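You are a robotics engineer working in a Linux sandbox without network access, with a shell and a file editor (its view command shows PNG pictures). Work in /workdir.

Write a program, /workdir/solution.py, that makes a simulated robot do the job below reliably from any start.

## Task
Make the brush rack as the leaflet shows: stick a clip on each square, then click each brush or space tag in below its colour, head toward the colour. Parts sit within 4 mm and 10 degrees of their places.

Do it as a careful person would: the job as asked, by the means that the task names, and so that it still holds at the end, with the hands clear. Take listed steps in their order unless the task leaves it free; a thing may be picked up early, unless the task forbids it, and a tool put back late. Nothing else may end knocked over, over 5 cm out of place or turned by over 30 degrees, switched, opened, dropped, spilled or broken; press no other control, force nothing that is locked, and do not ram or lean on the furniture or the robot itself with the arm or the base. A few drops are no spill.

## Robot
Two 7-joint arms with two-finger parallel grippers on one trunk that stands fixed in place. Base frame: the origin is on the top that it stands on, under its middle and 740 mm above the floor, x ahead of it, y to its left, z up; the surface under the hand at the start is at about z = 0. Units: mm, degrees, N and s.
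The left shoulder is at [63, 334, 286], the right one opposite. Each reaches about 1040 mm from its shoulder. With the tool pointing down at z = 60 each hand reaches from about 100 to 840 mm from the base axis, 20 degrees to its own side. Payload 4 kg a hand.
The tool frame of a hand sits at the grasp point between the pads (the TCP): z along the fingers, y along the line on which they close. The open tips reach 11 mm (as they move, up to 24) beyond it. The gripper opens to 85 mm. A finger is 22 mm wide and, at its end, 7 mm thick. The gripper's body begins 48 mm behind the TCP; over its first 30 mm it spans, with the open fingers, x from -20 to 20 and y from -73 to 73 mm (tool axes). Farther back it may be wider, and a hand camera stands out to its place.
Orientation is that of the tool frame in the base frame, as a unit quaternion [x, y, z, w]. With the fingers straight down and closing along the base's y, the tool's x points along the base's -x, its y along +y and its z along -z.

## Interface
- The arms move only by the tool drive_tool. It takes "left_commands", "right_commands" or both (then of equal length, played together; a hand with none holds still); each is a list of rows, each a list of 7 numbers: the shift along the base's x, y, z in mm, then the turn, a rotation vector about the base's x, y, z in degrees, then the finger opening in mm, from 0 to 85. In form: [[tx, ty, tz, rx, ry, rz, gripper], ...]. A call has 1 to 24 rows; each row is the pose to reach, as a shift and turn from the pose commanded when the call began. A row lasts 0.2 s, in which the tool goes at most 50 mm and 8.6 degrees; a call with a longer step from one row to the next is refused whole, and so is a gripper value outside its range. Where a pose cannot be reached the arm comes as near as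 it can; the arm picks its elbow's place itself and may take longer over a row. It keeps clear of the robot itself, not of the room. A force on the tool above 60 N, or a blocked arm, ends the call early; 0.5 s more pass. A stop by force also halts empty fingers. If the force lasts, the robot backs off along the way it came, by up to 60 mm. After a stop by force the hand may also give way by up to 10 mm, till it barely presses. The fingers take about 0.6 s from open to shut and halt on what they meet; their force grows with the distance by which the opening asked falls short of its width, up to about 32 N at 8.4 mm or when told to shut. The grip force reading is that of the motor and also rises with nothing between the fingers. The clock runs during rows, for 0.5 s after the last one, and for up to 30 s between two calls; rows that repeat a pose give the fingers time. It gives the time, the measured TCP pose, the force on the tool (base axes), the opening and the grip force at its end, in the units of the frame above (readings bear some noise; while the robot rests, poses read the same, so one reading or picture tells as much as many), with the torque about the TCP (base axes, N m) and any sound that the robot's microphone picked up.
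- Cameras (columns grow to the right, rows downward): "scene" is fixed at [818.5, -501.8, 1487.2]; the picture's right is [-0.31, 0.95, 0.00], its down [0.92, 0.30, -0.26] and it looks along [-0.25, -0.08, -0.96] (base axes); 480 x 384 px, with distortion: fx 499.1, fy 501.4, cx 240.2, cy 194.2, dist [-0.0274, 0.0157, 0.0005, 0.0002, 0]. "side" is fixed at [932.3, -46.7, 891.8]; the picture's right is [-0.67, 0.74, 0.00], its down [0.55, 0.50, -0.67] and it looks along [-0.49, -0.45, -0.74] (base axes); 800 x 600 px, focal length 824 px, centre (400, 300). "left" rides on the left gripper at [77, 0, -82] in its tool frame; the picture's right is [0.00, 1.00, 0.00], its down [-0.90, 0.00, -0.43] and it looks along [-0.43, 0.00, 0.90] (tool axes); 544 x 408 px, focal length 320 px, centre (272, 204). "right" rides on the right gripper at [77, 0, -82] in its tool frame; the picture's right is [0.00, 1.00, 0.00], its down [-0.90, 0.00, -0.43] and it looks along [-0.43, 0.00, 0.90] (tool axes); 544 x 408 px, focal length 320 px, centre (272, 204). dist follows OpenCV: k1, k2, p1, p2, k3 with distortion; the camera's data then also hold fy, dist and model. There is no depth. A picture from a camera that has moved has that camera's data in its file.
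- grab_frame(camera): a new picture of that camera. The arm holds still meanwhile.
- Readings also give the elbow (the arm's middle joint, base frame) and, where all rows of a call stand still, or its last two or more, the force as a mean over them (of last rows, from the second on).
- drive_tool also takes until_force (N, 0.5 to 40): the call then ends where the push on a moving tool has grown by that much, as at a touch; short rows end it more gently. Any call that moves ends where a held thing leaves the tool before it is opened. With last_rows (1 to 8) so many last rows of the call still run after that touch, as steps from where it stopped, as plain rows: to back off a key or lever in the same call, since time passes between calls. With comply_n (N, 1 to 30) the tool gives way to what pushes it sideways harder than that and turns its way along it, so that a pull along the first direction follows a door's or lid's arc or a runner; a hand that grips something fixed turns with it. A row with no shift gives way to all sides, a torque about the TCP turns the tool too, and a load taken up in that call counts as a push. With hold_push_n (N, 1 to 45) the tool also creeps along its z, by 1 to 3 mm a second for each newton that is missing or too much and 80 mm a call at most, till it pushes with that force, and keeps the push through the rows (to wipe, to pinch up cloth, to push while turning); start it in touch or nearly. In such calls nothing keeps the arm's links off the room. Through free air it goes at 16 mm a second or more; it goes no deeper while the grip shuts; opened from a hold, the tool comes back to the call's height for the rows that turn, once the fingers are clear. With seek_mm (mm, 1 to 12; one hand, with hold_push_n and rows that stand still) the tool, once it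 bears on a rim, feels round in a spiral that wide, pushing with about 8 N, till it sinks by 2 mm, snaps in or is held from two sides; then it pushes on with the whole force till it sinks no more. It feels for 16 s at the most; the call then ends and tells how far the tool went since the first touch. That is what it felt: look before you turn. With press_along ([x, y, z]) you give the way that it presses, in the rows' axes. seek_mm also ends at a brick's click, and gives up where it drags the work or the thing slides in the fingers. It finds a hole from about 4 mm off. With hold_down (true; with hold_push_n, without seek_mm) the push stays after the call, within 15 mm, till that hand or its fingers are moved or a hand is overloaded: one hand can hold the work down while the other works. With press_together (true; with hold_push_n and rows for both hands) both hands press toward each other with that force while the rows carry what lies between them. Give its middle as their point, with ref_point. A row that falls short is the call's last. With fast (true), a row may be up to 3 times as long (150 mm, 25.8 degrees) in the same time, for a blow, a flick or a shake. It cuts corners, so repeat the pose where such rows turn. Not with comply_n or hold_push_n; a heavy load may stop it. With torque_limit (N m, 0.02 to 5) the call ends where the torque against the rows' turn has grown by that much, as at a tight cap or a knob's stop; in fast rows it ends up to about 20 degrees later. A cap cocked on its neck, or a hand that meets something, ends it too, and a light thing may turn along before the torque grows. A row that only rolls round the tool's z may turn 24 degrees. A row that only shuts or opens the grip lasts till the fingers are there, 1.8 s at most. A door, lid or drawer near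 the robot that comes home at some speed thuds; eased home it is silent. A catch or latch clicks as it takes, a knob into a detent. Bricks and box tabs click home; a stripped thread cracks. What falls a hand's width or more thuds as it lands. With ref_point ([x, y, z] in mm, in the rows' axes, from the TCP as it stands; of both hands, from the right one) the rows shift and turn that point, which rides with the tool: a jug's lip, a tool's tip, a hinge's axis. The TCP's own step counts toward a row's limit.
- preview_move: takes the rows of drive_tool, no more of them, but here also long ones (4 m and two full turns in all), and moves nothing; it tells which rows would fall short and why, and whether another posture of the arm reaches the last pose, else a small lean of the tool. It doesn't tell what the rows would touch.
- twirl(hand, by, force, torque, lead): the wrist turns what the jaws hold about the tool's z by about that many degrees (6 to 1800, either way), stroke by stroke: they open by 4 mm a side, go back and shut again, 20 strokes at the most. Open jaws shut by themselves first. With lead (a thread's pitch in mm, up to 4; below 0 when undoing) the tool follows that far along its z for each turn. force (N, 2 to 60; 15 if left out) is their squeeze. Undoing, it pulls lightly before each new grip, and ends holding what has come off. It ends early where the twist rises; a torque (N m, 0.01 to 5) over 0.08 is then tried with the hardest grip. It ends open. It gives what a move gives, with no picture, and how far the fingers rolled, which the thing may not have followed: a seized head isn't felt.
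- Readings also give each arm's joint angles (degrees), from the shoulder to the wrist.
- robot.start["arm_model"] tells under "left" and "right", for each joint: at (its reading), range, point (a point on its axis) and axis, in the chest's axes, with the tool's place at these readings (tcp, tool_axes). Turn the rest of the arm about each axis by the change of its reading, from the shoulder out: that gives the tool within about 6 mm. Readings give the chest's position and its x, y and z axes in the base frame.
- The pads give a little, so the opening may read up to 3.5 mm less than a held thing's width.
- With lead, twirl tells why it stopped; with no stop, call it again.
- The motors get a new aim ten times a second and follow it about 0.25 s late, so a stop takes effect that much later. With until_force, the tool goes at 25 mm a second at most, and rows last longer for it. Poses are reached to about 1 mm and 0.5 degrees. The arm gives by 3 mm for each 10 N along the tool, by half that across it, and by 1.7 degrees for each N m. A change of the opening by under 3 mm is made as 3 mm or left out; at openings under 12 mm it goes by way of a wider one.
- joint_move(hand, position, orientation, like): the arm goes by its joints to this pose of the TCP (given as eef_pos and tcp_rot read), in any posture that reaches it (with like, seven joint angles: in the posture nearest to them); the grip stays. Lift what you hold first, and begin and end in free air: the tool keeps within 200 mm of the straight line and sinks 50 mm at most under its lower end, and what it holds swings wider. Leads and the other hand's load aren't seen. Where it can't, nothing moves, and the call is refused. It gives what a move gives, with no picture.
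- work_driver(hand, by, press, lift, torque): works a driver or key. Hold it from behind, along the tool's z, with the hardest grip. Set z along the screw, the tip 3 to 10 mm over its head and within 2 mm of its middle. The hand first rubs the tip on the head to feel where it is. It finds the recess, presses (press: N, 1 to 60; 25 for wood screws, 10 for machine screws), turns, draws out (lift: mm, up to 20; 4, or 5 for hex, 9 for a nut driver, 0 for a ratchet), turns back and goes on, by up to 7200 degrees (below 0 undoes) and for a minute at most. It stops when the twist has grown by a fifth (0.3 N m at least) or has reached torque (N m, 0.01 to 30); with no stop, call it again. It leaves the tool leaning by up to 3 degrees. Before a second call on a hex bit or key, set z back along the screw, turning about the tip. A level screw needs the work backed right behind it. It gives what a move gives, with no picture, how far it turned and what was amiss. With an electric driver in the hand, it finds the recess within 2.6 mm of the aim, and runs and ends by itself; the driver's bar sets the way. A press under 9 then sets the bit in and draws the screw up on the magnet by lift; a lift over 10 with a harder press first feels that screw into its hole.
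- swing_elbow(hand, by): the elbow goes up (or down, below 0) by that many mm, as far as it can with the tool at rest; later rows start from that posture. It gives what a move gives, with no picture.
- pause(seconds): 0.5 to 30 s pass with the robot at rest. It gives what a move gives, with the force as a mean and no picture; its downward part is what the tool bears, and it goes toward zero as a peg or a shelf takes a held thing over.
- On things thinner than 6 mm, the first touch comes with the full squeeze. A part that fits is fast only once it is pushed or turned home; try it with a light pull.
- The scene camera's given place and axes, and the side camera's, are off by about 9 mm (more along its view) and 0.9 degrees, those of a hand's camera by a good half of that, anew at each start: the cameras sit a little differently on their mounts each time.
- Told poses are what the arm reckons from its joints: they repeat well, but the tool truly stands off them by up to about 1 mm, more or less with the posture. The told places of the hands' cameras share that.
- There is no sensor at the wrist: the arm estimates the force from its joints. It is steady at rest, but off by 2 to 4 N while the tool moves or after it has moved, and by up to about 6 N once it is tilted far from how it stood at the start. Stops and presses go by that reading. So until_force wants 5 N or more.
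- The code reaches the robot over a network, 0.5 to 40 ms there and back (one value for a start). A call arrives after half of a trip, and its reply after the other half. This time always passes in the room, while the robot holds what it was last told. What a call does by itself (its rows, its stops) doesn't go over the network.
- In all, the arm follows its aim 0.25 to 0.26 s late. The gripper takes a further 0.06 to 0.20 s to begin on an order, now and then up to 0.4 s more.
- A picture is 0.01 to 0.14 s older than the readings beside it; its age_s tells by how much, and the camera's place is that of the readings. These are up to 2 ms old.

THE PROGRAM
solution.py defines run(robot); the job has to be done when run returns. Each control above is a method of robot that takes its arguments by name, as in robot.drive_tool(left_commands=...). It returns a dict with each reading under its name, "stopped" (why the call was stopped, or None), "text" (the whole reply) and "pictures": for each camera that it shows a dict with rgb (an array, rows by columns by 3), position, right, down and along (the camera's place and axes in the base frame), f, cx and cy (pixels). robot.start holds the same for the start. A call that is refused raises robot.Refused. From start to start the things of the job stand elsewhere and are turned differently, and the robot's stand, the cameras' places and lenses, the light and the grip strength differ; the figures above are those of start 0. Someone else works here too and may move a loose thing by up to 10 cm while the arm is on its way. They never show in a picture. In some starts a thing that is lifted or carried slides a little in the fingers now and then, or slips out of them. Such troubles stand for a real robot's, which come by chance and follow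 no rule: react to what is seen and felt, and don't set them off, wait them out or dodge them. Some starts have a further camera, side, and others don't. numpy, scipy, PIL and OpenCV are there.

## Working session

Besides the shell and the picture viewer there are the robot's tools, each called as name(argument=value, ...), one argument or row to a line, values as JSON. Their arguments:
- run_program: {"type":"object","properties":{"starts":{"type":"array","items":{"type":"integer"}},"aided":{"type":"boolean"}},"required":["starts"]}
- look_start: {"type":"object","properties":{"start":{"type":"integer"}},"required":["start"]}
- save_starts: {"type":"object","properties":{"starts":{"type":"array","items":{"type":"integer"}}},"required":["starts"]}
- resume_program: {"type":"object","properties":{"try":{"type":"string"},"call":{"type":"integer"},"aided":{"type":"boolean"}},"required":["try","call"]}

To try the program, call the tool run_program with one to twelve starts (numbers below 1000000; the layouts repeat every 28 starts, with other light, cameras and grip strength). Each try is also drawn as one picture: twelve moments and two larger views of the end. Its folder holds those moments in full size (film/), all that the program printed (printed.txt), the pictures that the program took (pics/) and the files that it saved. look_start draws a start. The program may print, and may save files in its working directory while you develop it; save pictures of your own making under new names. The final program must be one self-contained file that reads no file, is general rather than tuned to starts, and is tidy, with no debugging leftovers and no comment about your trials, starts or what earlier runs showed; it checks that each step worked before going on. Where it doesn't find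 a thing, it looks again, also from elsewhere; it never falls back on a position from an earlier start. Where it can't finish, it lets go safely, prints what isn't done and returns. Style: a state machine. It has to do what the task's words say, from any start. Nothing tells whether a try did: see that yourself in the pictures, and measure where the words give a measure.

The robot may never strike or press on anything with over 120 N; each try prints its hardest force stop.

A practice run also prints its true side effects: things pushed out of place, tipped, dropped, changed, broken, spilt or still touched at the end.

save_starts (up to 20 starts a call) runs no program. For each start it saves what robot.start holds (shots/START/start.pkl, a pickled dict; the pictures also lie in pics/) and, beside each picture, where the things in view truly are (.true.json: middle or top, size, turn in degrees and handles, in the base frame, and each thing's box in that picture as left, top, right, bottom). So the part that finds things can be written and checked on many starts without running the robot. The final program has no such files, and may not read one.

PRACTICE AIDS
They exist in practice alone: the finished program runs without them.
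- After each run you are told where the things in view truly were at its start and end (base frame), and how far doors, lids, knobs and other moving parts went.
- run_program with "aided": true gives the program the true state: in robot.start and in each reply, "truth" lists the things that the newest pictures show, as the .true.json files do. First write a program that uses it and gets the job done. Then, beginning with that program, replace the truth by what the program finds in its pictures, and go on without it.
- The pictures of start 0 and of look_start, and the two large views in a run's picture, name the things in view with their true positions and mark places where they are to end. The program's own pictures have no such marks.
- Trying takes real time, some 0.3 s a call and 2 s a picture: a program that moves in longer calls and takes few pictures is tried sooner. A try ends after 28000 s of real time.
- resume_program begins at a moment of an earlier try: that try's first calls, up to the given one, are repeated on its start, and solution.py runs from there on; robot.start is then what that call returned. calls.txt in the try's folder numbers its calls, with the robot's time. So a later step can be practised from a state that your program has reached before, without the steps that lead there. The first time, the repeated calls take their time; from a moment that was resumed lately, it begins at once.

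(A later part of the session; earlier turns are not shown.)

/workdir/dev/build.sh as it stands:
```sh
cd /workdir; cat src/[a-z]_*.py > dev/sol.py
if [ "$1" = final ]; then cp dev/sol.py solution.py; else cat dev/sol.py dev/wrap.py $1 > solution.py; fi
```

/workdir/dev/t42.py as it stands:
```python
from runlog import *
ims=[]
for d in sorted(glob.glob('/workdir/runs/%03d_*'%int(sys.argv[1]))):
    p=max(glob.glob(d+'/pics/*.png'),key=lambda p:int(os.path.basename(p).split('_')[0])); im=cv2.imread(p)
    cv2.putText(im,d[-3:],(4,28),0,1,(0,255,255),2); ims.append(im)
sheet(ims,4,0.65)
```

View /workdir/dev/m.png

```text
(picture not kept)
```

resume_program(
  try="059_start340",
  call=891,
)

```text
start 340: the program ran to its end; ended at 1572 s after 95 calls; force stops 0; side effects: none; picture: runs/061_start340/film.png
truly, at the start (base frame, mm): beaded brush frame middle [432.0, -550.0, 15.0], turned 90.0 degrees; adhesive brush clip middle [565.0, -927.0, 15.0], turned -23.0 degrees; adhesive brush clip middle [599.0, -738.0, 15.0], turned 125.0 degrees; adhesive brush clip middle [639.0, -587.0, 15.0], turned -175.0 degrees; adhesive brush clip middle [619.0, -432.0, 15.0], turned -111.0 degrees; adhesive brush clip middle [601.0, -809.0, 15.0], turned 121.0 degrees; adhesive brush clip middle [652.0, -382.0, 12.0], turned -158.0 degrees; adhesive brush clip middle [659.0, -673.0, 11.0], turned 117.0 degrees; adhesive brush clip middle [635.0, -311.0, 15.0], turned 50.0 degrees; ink brush middle [415.0, -181.0, 20.0], turned 87.0 degrees; space tag middle [556.0, -262.0, 14.0], turned -104.0 degrees; ink brush middle [376.0, -848.0, 20.0], turned 94.0 degrees; ink brush middle [410.0, -301.0, 20.0], turned 88.0 degrees; space tag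 middle [614.0, -877.0, 14.0], turned -97.0 degrees; ink brush middle [451.0, -991.0, 16.0], turned 29.0 degrees; ink brush middle [405.0, -239.0, 20.0], turned 92.0 degrees
truly, at the end (base frame, mm): beaded brush frame middle [433.0, -551.0, 15.0], turned 90.0 degrees; adhesive brush clip middle [412.0, -663.0, 24.0], turned 90.0 degrees; adhesive brush clip middle [412.0, -438.0, 24.0], turned 90.0 degrees; adhesive brush clip middle [411.0, -708.0, 24.0], turned 90.0 degrees; adhesive brush clip middle [411.0, -528.0, 24.0], turned 90.0 degrees; adhesive brush clip middle [412.0, -573.0, 24.0], turned 90.0 degrees; adhesive brush clip middle [411.0, -483.0, 24.0], turned -90.0 degrees; adhesive brush clip middle [412.0, -393.0, 24.0], turned 90.0 degrees; adhesive brush clip middle [412.0, -618.0, 24.0], turned 90.0 degrees; ink brush middle [429.0, -708.0, 29.0], turned 90.0 degrees; space tag middle [425.0, -663.0, 23.0], turned 92.0 degrees; ink brush middle [429.0, -618.0, 29.0], turned 91.0 degrees; ink brush middle [429.0, -573.0, 29.0], turned 90.0 degrees; space tag middle [424.0, -527.0, 23.0], turned 92.0 degrees; ink brush middle [429.0, -483.0, 29.0], turned 90.0 degrees; ink brush middle [429.0, -437.0, 29.0], turned 90.0 degrees
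The rack is complete.
caution 0.0
```

```bash
cd /workdir/dev && sh build.sh final && cmp ../solution.py final_060.py && echo "final restored"
```

```text
final restored
```

```bash
cd /workdir && cmp solution.py dev/final_060.py && echo final && head -32 solution.py && tail -4 solution.py && grep -n "#" solution.py | grep -viE "^[0-9]+:# ---|    # ----" | cut -c1-150 | grep -iE "trial|start|run |tried|debug|todo"
```

```text
final
"""Builds the brush rack: a clip on every square, then every brush and tag clicked in below its colour.

The right arm does the work and finds everything with its own camera. The states of RackBuilder are:

    MAKE_ROOM -> FIND_FRAME -> CHOOSE
    CHOOSE -> SURVEY -> CHOOSE                               the next part hasn't been seen yet
    CHOOSE -> INSPECT -> GRASP -> PLACE -> FASTEN -> CHOOSE  one part onto the rack
                         GRASP -> SET_ASIDE -> CHOOSE        a part that lay badly is laid flat first
    any mishap -> RECOVER -> CHOOSE -> SEARCH -> CHOOSE
    CHOOSE -> REVIEW -> FINISH -> DONE
"""
import re
from dataclasses import dataclass, field, replace
from enum import Enum, auto
from functools import cached_property, partial
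from itertools import product

import cv2
import numpy as np
from scipy import ndimage
from scipy.spatial import cKDTree
from scipy.spatial.transform import Rotation

# ---------------------------------------------------------------- geometry (mm, degrees)

X, Y, Z = np.eye(3)


def turn(vector):
    """Rotation matrix of a rotation vector in degrees."""
    return cv2.Rodrigues(np.radians(np.asarray(vector, float)))[0]



def run(robot):
    RackBuilder(robot).run()
```

run_program(
  starts=[353,354,355,356,385,358,359,360,361,362],
)

```text
start 353: the program ran to its end; ended at 1187 s after 789 calls; force stops 0; side effects: none; picture: runs/062_start353/film.png
truly, at the start (base frame, mm): beaded brush frame middle [336.0, -641.0, 15.0], turned 90.0 degrees; adhesive brush clip middle [498.0, -679.0, 15.0], turned 84.0 degrees; adhesive brush clip middle [531.0, -861.0, 15.0], turned -129.0 degrees; adhesive brush clip middle [505.0, -626.0, 15.0], turned 91.0 degrees; adhesive brush clip middle [544.0, -466.0, 15.0], turned -81.0 degrees; adhesive brush clip middle [481.0, -588.0, 15.0], turned 74.0 degrees; adhesive brush clip middle [486.0, -404.0, 15.0], turned 49.0 degrees; adhesive brush clip middle [556.0, -651.0, 12.0], turned -96.0 degrees; adhesive brush clip middle [431.0, -256.0, 15.0], turned -109.0 degrees; ink brush middle [320.0, -272.0, 20.0], turned 87.0 degrees; space tag middle [499.0, -244.0, 14.0], turned 38.0 degrees; ink brush middle [507.0, -989.0, 20.0], turned 132.0 degrees; ink brush middle [298.0, -407.0, 20.0], turned 92.0 degrees; space tag middle [452.0, -887.0, 14.0], turned 115.0 degrees; ink brush middle [186.0, -1059.0, 16.0], turned -49.0 degrees; ink brush middle [310.0, -331.0, 20.0], turned 92.0 degrees
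truly, at the end (base frame, mm): beaded brush frame middle [337.0, -643.0, 15.0], turned 90.0 degrees; adhesive brush clip middle [315.0, -574.0, 24.0], turned 90.0 degrees; adhesive brush clip middle [314.0, -664.0, 24.0], turned -90.0 degrees; adhesive brush clip middle [315.0, -530.0, 24.0], turned 90.0 degrees; adhesive brush clip middle [314.0, -799.0, 24.0], turned -90.0 degrees; adhesive brush clip middle [314.0, -620.0, 24.0], turned -90.0 degrees; adhesive brush clip middle [314.0, -755.0, 24.0], turned -90.0 degrees; adhesive brush clip middle [315.0, -485.0, 24.0], turned 90.0 degrees; adhesive brush clip middle [314.0, -710.0, 24.0], turned 90.0 degrees; ink brush middle [331.0, -800.0, 29.0], turned 89.0 degrees; space tag middle [327.0, -755.0, 23.0], turned 89.0 degrees; ink brush middle [332.0, -709.0, 29.0], turned 91.0 degrees; ink brush middle [332.0, -664.0, 29.0], turned 90.0 degrees; space tag middle [328.0, -620.0, 23.0], turned 90.0 degrees; ink brush middle [333.0, -574.0, 29.0], turned 91.0 degrees; ink brush middle [333.0, -530.0, 29.0], turned 90.0 degrees
The rack is complete.

start 354: the program ran to its end; ended at 1677 s after 973 calls; force stops 0; side effects: none; picture: runs/062_start354/film.png
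truly, at the start (base frame, mm): beaded brush frame middle [332.0, -650.0, 15.0], turned 90.0 degrees; adhesive brush clip middle [431.0, -1023.0, 15.0], turned -24.0 degrees; adhesive brush clip middle [495.0, -804.0, 15.0], turned 14.0 degrees; adhesive brush clip middle [558.0, -626.0, 7.0], turned -179.0 degrees; adhesive brush clip middle [503.0, -876.0, 15.0], turned 96.0 degrees; adhesive brush clip middle [561.0, -575.0, 11.0], turned -45.0 degrees; adhesive brush clip middle [513.0, -551.0, 15.0], turned 72.0 degrees; adhesive brush clip middle [555.0, -776.0, 11.0], turned 90.0 degrees; adhesive brush clip middle [537.0, -664.0, 15.0], turned -71.0 degrees; ink brush middle [231.0, -271.0, 20.0], turned -108.0 degrees; space tag middle [472.0, -288.0, 14.0], turned 110.0 degrees; ink brush middle [223.0, -1054.0, 20.0], turned -7.0 degrees; ink brush middle [507.0, -395.0, 19.0], turned -109.0 degrees; space tag middle [529.0, -960.0, 14.0], turned -108.0 degrees; ink brush middle [297.0, -1067.0, 18.0], turned -160.0 degrees; ink brush middle [313.0, -354.0, 20.0], turned -91.0 degrees
truly, at the end (base frame, mm): beaded brush frame middle [333.0, -651.0, 15.0], turned 90.0 degrees; adhesive brush clip middle [311.0, -763.0, 24.0], turned 90.0 degrees; adhesive brush clip middle [310.0, -494.0, 24.0], turned 90.0 degrees; adhesive brush clip middle [310.0, -584.0, 24.0], turned -90.0 degrees; adhesive brush clip middle [310.0, -809.0, 24.0], turned 90.0 degrees; adhesive brush clip middle [310.0, -675.0, 24.0], turned 90.0 degrees; adhesive brush clip middle [310.0, -539.0, 24.0], turned 90.0 degrees; adhesive brush clip middle [310.0, -630.0, 24.0], turned -90.0 degrees; adhesive brush clip middle [311.0, -719.0, 24.0], turned -90.0 degrees; ink brush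 middle [328.0, -809.0, 29.0], turned 90.0 degrees; space tag middle [324.0, -763.0, 23.0], turned 91.0 degrees; ink brush middle [328.0, -719.0, 29.0], turned 90.0 degrees; ink brush middle [328.0, -675.0, 29.0], turned 90.0 degrees; space tag middle [324.0, -630.0, 23.0], turned 90.0 degrees; ink brush middle [328.0, -584.0, 29.0], turned 90.0 degrees; ink brush middle [328.0, -539.0, 29.0], turned 89.0 degrees
place, the clip of square 2: the part slipped out of the fingers
place, the clip of square 8: the part slipped out of the fingers
The rack is complete.

start 355: the program ran to its end; ended at 1310 s after 828 calls; force stops 0; side effects: none; picture: runs/062_start355/film.png
truly, at the start (base frame, mm): beaded brush frame middle [332.0, -650.0, 15.0], turned 90.0 degrees; adhesive brush clip middle [420.0, -1022.0, 15.0], turned 97.0 degrees; adhesive brush clip middle [555.0, -814.0, 11.0], turned -74.0 degrees; adhesive brush clip middle [476.0, -586.0, 15.0], turned 175.0 degrees; adhesive brush clip middle [530.0, -638.0, 15.0], turned 121.0 degrees; adhesive brush clip middle [544.0, -337.0, 15.0], turned 158.0 degrees; adhesive brush clip middle [492.0, -480.0, 15.0], turned 48.0 degrees; adhesive brush clip middle [481.0, -269.0, 15.0], turned 14.0 degrees; adhesive brush clip middle [538.0, -393.0, 15.0], turned -124.0 degrees; ink brush middle [228.0, -281.0, 19.0], turned -75.0 degrees; space tag middle [472.0, -341.0, 14.0], turned 2.0 degrees; ink brush middle [314.0, -961.0, 20.0], turned 88.0 degrees; ink brush middle [263.0, -411.0, 20.0], turned -90.0 degrees; space tag middle [530.0, -948.0, 14.0], turned -74.0 degrees; ink brush middle [314.0, -1054.0, 20.0], turned 99.0 degrees; ink brush middle [305.0, -339.0, 20.0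], turned 92.0 degrees
truly, at the end (base frame, mm): beaded brush frame middle [333.0, -651.0, 15.0], turned 90.0 degrees; adhesive brush clip middle [311.0, -808.0, 24.0], turned 90.0 degrees; adhesive brush clip middle [310.0, -584.0, 24.0], turned -90.0 degrees; adhesive brush clip middle [311.0, -539.0, 24.0], turned 90.0 degrees; adhesive brush clip middle [311.0, -628.0, 24.0], turned 90.0 degrees; adhesive brush clip middle [310.0, -674.0, 24.0], turned 90.0 degrees; adhesive brush clip middle [311.0, -494.0, 24.0], turned -90.0 degrees; adhesive brush clip middle [311.0, -720.0, 24.0], turned -90.0 degrees; adhesive brush clip middle [311.0, -763.0, 24.0], turned 90.0 degrees; ink brush middle [329.0, -809.0, 29.0], turned 89.0 degrees; space tag middle [324.0, -763.0, 23.0], turned 90.0 degrees; ink brush middle [328.0, -720.0, 29.0], turned 90.0 degrees; ink brush middle [328.0, -673.0, 29.0], turned 91.0 degrees; space tag middle [324.0, -629.0, 23.0], turned 88.0 degrees; ink brush middle [328.0, -584.0, 29.0], turned 89.0 degrees; ink brush middle [328.0, -540.0, 29.0], turned 88.0 degrees
The rack is complete.

start 356: the program ran to its end; ended at 1317 s after 823 calls; force stops 0; side effects: none; picture: runs/062_start356/film.png
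truly, at the start (base frame, mm): beaded brush frame middle [332.0, -650.0, 15.0], turned 90.0 degrees; adhesive brush clip middle [407.0, -1000.0, 15.0], turned 177.0 degrees; adhesive brush clip middle [507.0, -880.0, 15.0], turned 18.0 degrees; adhesive brush clip middle [510.0, -760.0, 15.0], turned -113.0 degrees; adhesive brush clip middle [513.0, -829.0, 15.0], turned -141.0 degrees; adhesive brush clip middle [509.0, -485.0, 15.0], turned -87.0 degrees; adhesive brush clip middle [552.0, -695.0, 12.0], turned -158.0 degrees; adhesive brush clip middle [551.0, -478.0, 13.0], turned -141.0 degrees; adhesive brush clip middle [558.0, -358.0, 11.0], turned 54.0 degrees; ink brush middle [398.0, -259.0, 20.0], turned 98.0 degrees; space tag middle [476.0, -386.0, 14.0], turned 170.0 degrees; ink brush middle [230.0, -1004.0, 20.0], turned -83.0 degrees; ink brush middle [310.0, -401.0, 20.0], turned 88.0 degrees; space tag middle [515.0, -956.0, 14.0], turned 8.0 degrees; ink brush middle [262.0, -1077.0, 18.0], turned 112.0 degrees; ink brush middle [236.0, -352.0, 20.0], turned -97.0 degrees
truly, at the end (base frame, mm): beaded brush frame middle [333.0, -651.0, 15.0], turned 90.0 degrees; adhesive brush clip middle [311.0, -808.0, 24.0], turned 90.0 degrees; adhesive brush clip middle [311.0, -763.0, 24.0], turned -90.0 degrees; adhesive brush clip middle [311.0, -538.0, 24.0], turned -90.0 degrees; adhesive brush clip middle [311.0, -718.0, 24.0], turned 90.0 degrees; adhesive brush clip middle [311.0, -583.0, 24.0], turned -90.0 degrees; adhesive brush clip middle [311.0, -628.0, 24.0], turned 90.0 degrees; adhesive brush clip middle [311.0, -493.0, 24.0], turned 90.0 degrees; adhesive brush clip middle [311.0, -673.0, 24.0], turned -90.0 degrees; ink brush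 middle [328.0, -808.0, 29.0], turned 91.0 degrees; space tag middle [324.0, -763.0, 23.0], turned 90.0 degrees; ink brush middle [329.0, -719.0, 29.0], turned 90.0 degrees; ink brush middle [329.0, -673.0, 29.0], turned 89.0 degrees; space tag middle [324.0, -628.0, 23.0], turned 90.0 degrees; ink brush middle [329.0, -583.0, 29.0], turned 91.0 degrees; ink brush middle [329.0, -539.0, 29.0], turned 89.0 degrees
The rack is complete.

start 385: the program ran to its end; ended at 1545 s after 918 calls; force stops 0; side effects: none; picture: runs/062_start385/film.png
truly, at the start (base frame, mm): beaded brush frame middle [330.0, -651.0, 15.0], turned 91.0 degrees; adhesive brush clip middle [452.0, -902.0, 15.0], turned 89.0 degrees; adhesive brush clip middle [557.0, -662.0, 11.0], turned 164.0 degrees; adhesive brush clip middle [480.0, -521.0, 15.0], turned 123.0 degrees; adhesive brush clip middle [425.0, -415.0, 15.0], turned 150.0 degrees; adhesive brush clip middle [480.0, -843.0, 15.0], turned 163.0 degrees; adhesive brush clip middle [505.0, -425.0, 15.0], turned 143.0 degrees; adhesive brush clip middle [530.0, -588.0, 15.0], turned -16.0 degrees; adhesive brush clip middle [549.0, -437.0, 12.0], turned -21.0 degrees; ink brush middle [316.0, -287.0, 20.0], turned -80.0 degrees; space tag middle [463.0, -310.0, 14.0], turned 140.0 degrees; ink brush middle [384.0, -948.0, 20.0], turned -96.0 degrees; ink brush middle [305.0, -402.0, 20.0], turned 89.0 degrees; space tag middle [374.0, -1089.0, 11.0], turned 74.0 degrees; ink brush middle [200.0, -1095.0, 6.0], turned -139.0 degrees; ink brush middle [300.0, -341.0, 20.0], turned 93.0 degrees
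truly, at the end (base frame, mm): beaded brush frame middle [331.0, -652.0, 15.0], turned 91.0 degrees; adhesive brush clip middle [311.0, -809.0, 24.0], turned 90.0 degrees; adhesive brush clip middle [307.0, -540.0, 24.0], turned 90.0 degrees; adhesive brush clip middle [309.0, -675.0, 24.0], turned 91.0 degrees; adhesive brush clip middle [310.0, -764.0, 24.0], turned 91.0 degrees; adhesive brush clip middle [309.0, -630.0, 24.0], turned 91.0 degrees; adhesive brush clip middle [310.0, -719.0, 24.0], turned 90.0 degrees; adhesive brush clip middle [308.0, -495.0, 24.0], turned -89.0 degrees; adhesive brush clip middle [309.0, -585.0, 24.0], turned -90.0 degrees; ink brush middle [329.0, -809.0, 29.0], turned 90.0 degrees; space tag middle [323.0, -763.0, 23.0], turned 93.0 degrees; ink brush middle [328.0, -719.0, 29.0], turned 90.0 degrees; ink brush middle [327.0, -674.0, 29.0], turned 91.0 degrees; space tag middle [322.0, -630.0, 23.0], turned 91.0 degrees; ink brush middle [326.0, -585.0, 29.0], turned 91.0 degrees; ink brush middle [325.0, -539.0, 29.0], turned 92.0 degrees
place, the clip of square 6: the part slipped out of the fingers
grasp, the brush or tag of square 1: the part isn't where it was
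place, the brush or tag of square 2: the part slipped out of the fingers
The rack is complete.

start 358: the program ran to its end; ended at 1375 s after 855 calls; force stops 0; side effects: none; picture: runs/062_start358/film.png
truly, at the start (base frame, mm): beaded brush frame middle [326.0, -654.0, 15.0], turned 90.0 degrees; adhesive brush clip middle [532.0, -552.0, 15.0], turned 161.0 degrees; adhesive brush clip middle [313.0, -940.0, 15.0], turned -144.0 degrees; adhesive brush clip middle [550.0, -618.0, 11.0], turned 93.0 degrees; adhesive brush clip middle [497.0, -612.0, 15.0], turned 54.0 degrees; adhesive brush clip middle [504.0, -809.0, 15.0], turned -150.0 degrees; adhesive brush clip middle [543.0, -673.0, 13.0], turned 36.0 degrees; adhesive brush clip middle [552.0, -763.0, 10.0], turned 174.0 degrees; adhesive brush clip middle [369.0, -274.0, 15.0], turned -84.0 degrees; ink brush middle [442.0, -342.0, 20.0], turned -166.0 degrees; space tag middle [190.0, -348.0, 10.0], turned 179.0 degrees; ink brush middle [417.0, -1060.0, 20.0], turned 1.0 degrees; ink brush middle [303.0, -405.0, 20.0], turned 88.0 degrees; space tag middle [529.0, -978.0, 14.0], turned 166.0 degrees; ink brush middle [243.0, -1061.0, 20.0], turned -59.0 degrees; ink brush middle [298.0, -344.0, 20.0], turned 92.0 degrees
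truly, at the end (base frame, mm): beaded brush frame middle [326.0, -655.0, 15.0], turned 90.0 degrees; adhesive brush clip middle [304.0, -768.0, 24.0], turned 90.0 degrees; adhesive brush clip middle [305.0, -813.0, 24.0], turned -90.0 degrees; adhesive brush clip middle [304.0, -588.0, 24.0], turned 90.0 degrees; adhesive brush clip middle [304.0, -499.0, 24.0], turned -90.0 degrees; adhesive brush clip middle [304.0, -679.0, 24.0], turned 90.0 degrees; adhesive brush clip middle [304.0, -543.0, 24.0], turned 90.0 degrees; adhesive brush clip middle [305.0, -633.0, 24.0], turned 90.0 degrees; adhesive brush clip middle [305.0, -724.0, 24.0], turned 90.0 degrees; ink brush middle [323.0, -813.0, 29.0], turned 90.0 degrees; space tag middle [318.0, -768.0, 23.0], turned 89.0 degrees; ink brush middle [323.0, -724.0, 29.0], turned 90.0 degrees; ink brush middle [322.0, -678.0, 29.0], turned 90.0 degrees; space tag middle [318.0, -633.0, 23.0], turned 89.0 degrees; ink brush middle [322.0, -588.0, 29.0], turned 90.0 degrees; ink brush middle [322.0, -543.0, 29.0], turned 89.0 degrees
The rack is complete.

start 359: the program ran to its end; ended at 1271 s after 829 calls; force stops 0; side effects: none; picture: runs/062_start359/film.png
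truly, at the start (base frame, mm): beaded brush frame middle [332.0, -650.0, 15.0], turned 90.0 degrees; adhesive brush clip middle [462.0, -1051.0, 15.0], turned 29.0 degrees; adhesive brush clip middle [484.0, -508.0, 15.0], turned 92.0 degrees; adhesive brush clip middle [558.0, -667.0, 7.0], turned -103.0 degrees; adhesive brush clip middle [540.0, -820.0, 15.0], turned 12.0 degrees; adhesive brush clip middle [472.0, -415.0, 15.0], turned 40.0 degrees; adhesive brush clip middle [489.0, -562.0, 15.0], turned -86.0 degrees; adhesive brush clip middle [540.0, -592.0, 15.0], turned -64.0 degrees; adhesive brush clip middle [415.0, -409.0, 15.0], turned 163.0 degrees; ink brush middle [391.0, -276.0, 20.0], turned -111.0 degrees; space tag middle [460.0, -349.0, 14.0], turned 95.0 degrees; ink brush middle [397.0, -954.0, 20.0], turned -130.0 degrees; ink brush middle [560.0, -467.0, 12.0], turned 2.0 degrees; space tag middle [522.0, -909.0, 14.0], turned 143.0 degrees; ink brush middle [251.0, -1072.0, 20.0], turned 88.0 degrees; ink brush middle [305.0, -339.0, 20.0], turned 92.0 degrees
truly, at the end (base frame, mm): beaded brush frame middle [333.0, -651.0, 15.0], turned 90.0 degrees; adhesive brush clip middle [311.0, -674.0, 24.0], turned 90.0 degrees; adhesive brush clip middle [311.0, -584.0, 24.0], turned 91.0 degrees; adhesive brush clip middle [311.0, -538.0, 24.0], turned -89.0 degrees; adhesive brush clip middle [311.0, -764.0, 24.0], turned -89.0 degrees; adhesive brush clip middle [311.0, -629.0, 24.0], turned -90.0 degrees; adhesive brush clip middle [311.0, -494.0, 24.0], turned -89.0 degrees; adhesive brush clip middle [311.0, -808.0, 24.0], turned -90.0 degrees; adhesive brush clip middle [311.0, -719.0, 24.0], turned 90.0 degrees; ink brush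 middle [328.0, -809.0, 29.0], turned 90.0 degrees; space tag middle [325.0, -764.0, 23.0], turned 90.0 degrees; ink brush middle [329.0, -719.0, 29.0], turned 90.0 degrees; ink brush middle [329.0, -674.0, 29.0], turned 89.0 degrees; space tag middle [324.0, -629.0, 23.0], turned 92.0 degrees; ink brush middle [329.0, -584.0, 29.0], turned 89.0 degrees; ink brush middle [328.0, -538.0, 29.0], turned 90.0 degrees
place, the brush or tag of square 1: the part slipped out of the fingers
The rack is complete.

start 360: the program ran to its end; ended at 1298 s after 842 calls; force stops 0; side effects: none; picture: runs/062_start360/film.png
truly, at the start (base frame, mm): beaded brush frame middle [332.0, -700.0, 15.0], turned 90.0 degrees; adhesive brush clip middle [447.0, -944.0, 15.0], turned 8.0 degrees; adhesive brush clip middle [530.0, -1076.0, 15.0], turned -101.0 degrees; adhesive brush clip middle [512.0, -736.0, 15.0], turned -63.0 degrees; adhesive brush clip middle [517.0, -475.0, 15.0], turned -57.0 degrees; adhesive brush clip middle [484.0, -679.0, 15.0], turned -110.0 degrees; adhesive brush clip middle [559.0, -347.0, 11.0], turned 75.0 degrees; adhesive brush clip middle [500.0, -614.0, 15.0], turned 50.0 degrees; adhesive brush clip middle [380.0, -282.0, 15.0], turned -136.0 degrees; ink brush middle [315.0, -331.0, 20.0], turned 87.0 degrees; space tag middle [466.0, -332.0, 14.0], turned 69.0 degrees; ink brush middle [171.0, -1028.0, 16.0], turned -90.0 degrees; ink brush middle [310.0, -451.0, 20.0], turned 88.0 degrees; space tag middle [506.0, -914.0, 14.0], turned 157.0 degrees; ink brush middle [209.0, -1118.0, 18.0], turned -48.0 degrees; ink brush middle [194.0, -344.0, 12.0], turned 1.0 degrees
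truly, at the end (base frame, mm): beaded brush frame middle [333.0, -701.0, 15.0], turned 90.0 degrees; adhesive brush clip middle [310.0, -770.0, 24.0], turned -90.0 degrees; adhesive brush clip middle [311.0, -678.0, 24.0], turned -90.0 degrees; adhesive brush clip middle [311.0, -634.0, 24.0], turned -90.0 degrees; adhesive brush clip middle [311.0, -814.0, 24.0], turned -90.0 degrees; adhesive brush clip middle [311.0, -724.0, 24.0], turned -90.0 degrees; adhesive brush clip middle [311.0, -589.0, 24.0], turned -90.0 degrees; adhesive brush clip middle [311.0, -545.0, 24.0], turned -90.0 degrees; adhesive brush clip middle [310.0, -859.0, 24.0], turned 90.0 degrees; ink brush middle [328.0, -859.0, 29.0], turned 89.0 degrees; space tag middle [324.0, -814.0, 23.0], turned 91.0 degrees; ink brush middle [328.0, -770.0, 29.0], turned 90.0 degrees; ink brush middle [329.0, -724.0, 29.0], turned 89.0 degrees; space tag middle [324.0, -679.0, 23.0], turned 89.0 degrees; ink brush middle [329.0, -634.0, 29.0], turned 89.0 degrees; ink brush middle [328.0, -589.0, 29.0], turned 89.0 degrees
The rack is complete.

start 361: the program ran to its end; ended at 1669 s after 992 calls; force stops 0; side effects: none; picture: runs/062_start361/film.png
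truly, at the start (base frame, mm): beaded brush frame middle [334.0, -652.0, 15.0], turned 90.0 degrees; adhesive brush clip middle [468.0, -1033.0, 15.0], turned 59.0 degrees; adhesive brush clip middle [529.0, -805.0, 15.0], turned 151.0 degrees; adhesive brush clip middle [462.0, -387.0, 15.0], turned -92.0 degrees; adhesive brush clip middle [551.0, -654.0, 14.0], turned 27.0 degrees; adhesive brush clip middle [541.0, -741.0, 15.0], turned -1.0 degrees; adhesive brush clip middle [537.0, -446.0, 15.0], turned -4.0 degrees; adhesive brush clip middle [279.0, -296.0, 15.0], turned -76.0 degrees; adhesive brush clip middle [500.0, -674.0, 15.0], turned 25.0 degrees; ink brush middle [451.0, -267.0, 20.0], turned -61.0 degrees; space tag middle [535.0, -389.0, 14.0], turned -104.0 degrees; ink brush middle [333.0, -1019.0, 20.0], turned 146.0 degrees; ink brush middle [313.0, -403.0, 20.0], turned 88.0 degrees; space tag middle [535.0, -1005.0, 14.0], turned -6.0 degrees; ink brush middle [196.0, -1056.0, 12.0], turned -173.0 degrees; ink brush middle [308.0, -342.0, 20.0], turned 92.0 degrees
truly, at the end (base frame, mm): beaded brush frame middle [335.0, -654.0, 15.0], turned 90.0 degrees; adhesive brush clip middle [312.0, -766.0, 24.0], turned -91.0 degrees; adhesive brush clip middle [313.0, -586.0, 24.0], turned 90.0 degrees; adhesive brush clip middle [313.0, -721.0, 24.0], turned -91.0 degrees; adhesive brush clip middle [313.0, -541.0, 24.0], turned -90.0 degrees; adhesive brush clip middle [312.0, -810.0, 24.0], turned -90.0 degrees; adhesive brush clip middle [313.0, -631.0, 24.0], turned -91.0 degrees; adhesive brush clip middle [313.0, -676.0, 24.0], turned -90.0 degrees; adhesive brush clip middle [313.0, -496.0, 24.0], turned -90.0 degrees; ink brush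 middle [330.0, -811.0, 29.0], turned 89.0 degrees; space tag middle [326.0, -766.0, 23.0], turned 89.0 degrees; ink brush middle [331.0, -721.0, 29.0], turned 89.0 degrees; ink brush middle [330.0, -676.0, 29.0], turned 89.0 degrees; space tag middle [326.0, -630.0, 23.0], turned 91.0 degrees; ink brush middle [331.0, -586.0, 29.0], turned 90.0 degrees; ink brush middle [331.0, -541.0, 29.0], turned 90.0 degrees
place, the clip of square 6: the part slipped out of the fingers
place, the brush or tag of square 1: the part slipped out of the fingers
grasp, the brush or tag of square 1: the part isn't where it was
set_aside, the brush or tag of square 3: the part slipped out of the fingers
grasp, the brush or tag of square 3: the part isn't where it was
grasp, the brush or tag of square 8: the part slipped out of the fingers
The rack is complete.

start 362: the program ran to its end; ended at 1171 s after 784 calls; force stops 0; side effects: none; picture: runs/062_start362/film.png
truly, at the start (base frame, mm): beaded brush frame middle [324.0, -688.0, 15.0], turned 90.0 degrees; adhesive brush clip middle [470.0, -695.0, 15.0], turned -2.0 degrees; adhesive brush clip middle [403.0, -946.0, 15.0], turned -37.0 degrees; adhesive brush clip middle [526.0, -469.0, 15.0], turned 141.0 degrees; adhesive brush clip middle [534.0, -800.0, 15.0], turned -116.0 degrees; adhesive brush clip middle [525.0, -647.0, 15.0], turned -60.0 degrees; adhesive brush clip middle [516.0, -316.0, 15.0], turned 97.0 degrees; adhesive brush clip middle [535.0, -739.0, 15.0], turned -80.0 degrees; adhesive brush clip middle [454.0, -374.0, 15.0], turned -28.0 degrees; ink brush middle [392.0, -276.0, 20.0], turned 88.0 degrees; space tag middle [222.0, -306.0, 14.0], turned -173.0 degrees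; ink brush middle [520.0, -981.0, 20.0], turned -2.0 degrees; ink brush middle [303.0, -438.0, 20.0], turned 88.0 degrees; space tag middle [404.0, -1046.0, 14.0], turned -53.0 degrees; ink brush middle [248.0, -1044.0, 20.0], turned 150.0 degrees; ink brush middle [298.0, -377.0, 20.0], turned 92.0 degrees
truly, at the end (base frame, mm): beaded brush frame middle [325.0, -689.0, 15.0], turned 90.0 degrees; adhesive brush clip middle [303.0, -533.0, 24.0], turned -90.0 degrees; adhesive brush clip middle [302.0, -757.0, 24.0], turned -90.0 degrees; adhesive brush clip middle [303.0, -667.0, 24.0], turned 90.0 degrees; adhesive brush clip middle [303.0, -621.0, 24.0], turned -90.0 degrees; adhesive brush clip middle [303.0, -577.0, 24.0], turned -90.0 degrees; adhesive brush clip middle [302.0, -802.0, 24.0], turned 90.0 degrees; adhesive brush clip middle [302.0, -846.0, 24.0], turned -90.0 degrees; adhesive brush clip middle [303.0, -713.0, 24.0], turned -90.0 degrees; ink brush middle [319.0, -846.0, 29.0], turned 90.0 degrees; space tag middle [315.0, -802.0, 23.0], turned 89.0 degrees; ink brush middle [320.0, -757.0, 29.0], turned 89.0 degrees; ink brush middle [320.0, -713.0, 29.0], turned 89.0 degrees; space tag middle [316.0, -667.0, 23.0], turned 89.0 degrees; ink brush middle [321.0, -621.0, 29.0], turned 91.0 degrees; ink brush middle [321.0, -577.0, 29.0], turned 90.0 degrees
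grasp, the brush or tag of square 1: the part isn't where it was
The rack is complete.
```

```bash
cd /workdir && cmp solution.py dev/final_060.py && echo same; wc -l solution.py; cd dev && python t42.py 62; ls -la m.png
```

```text
same
1734 solution.py
-rw-r--r-- 1 agent agent 1499301 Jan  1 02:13 m.png
```

View /workdir/dev/m.png

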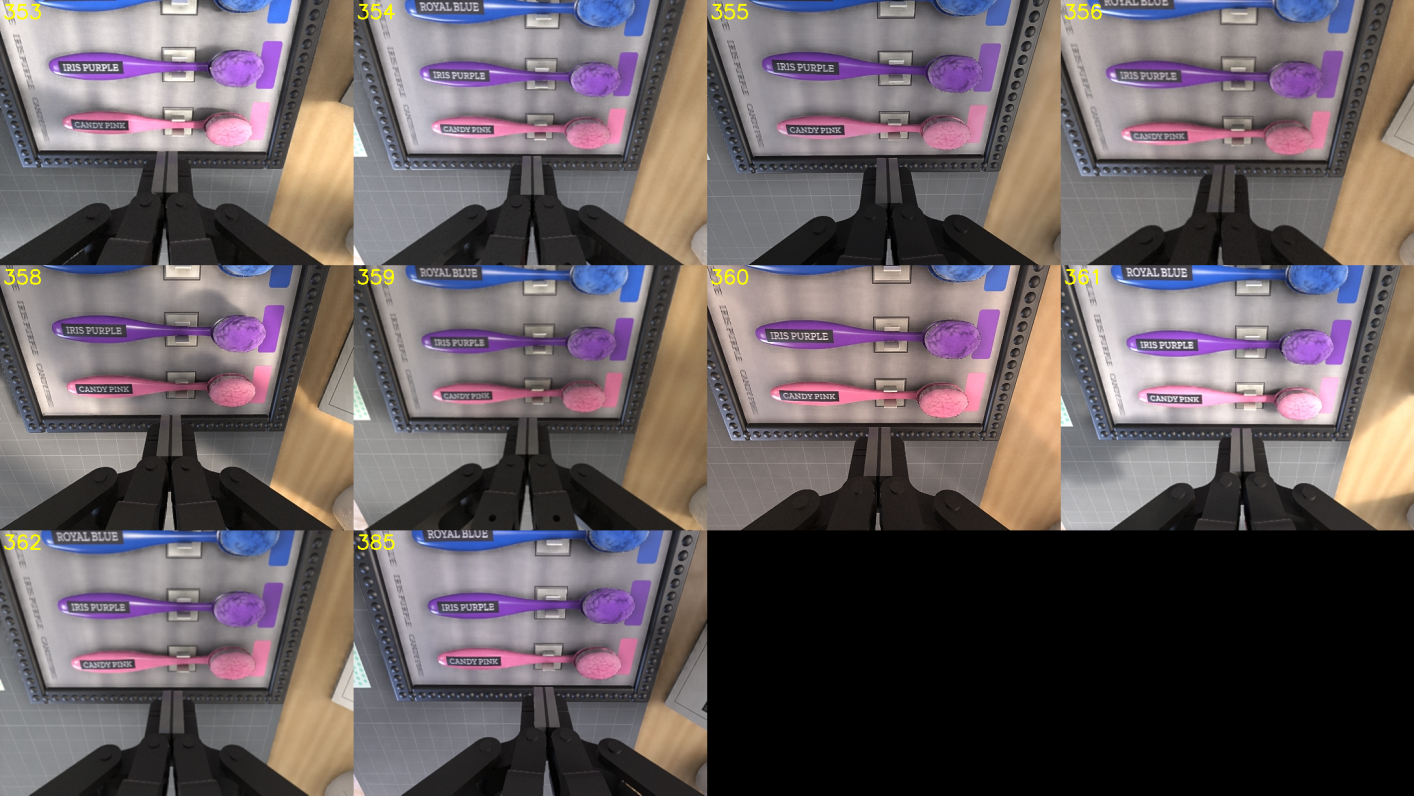

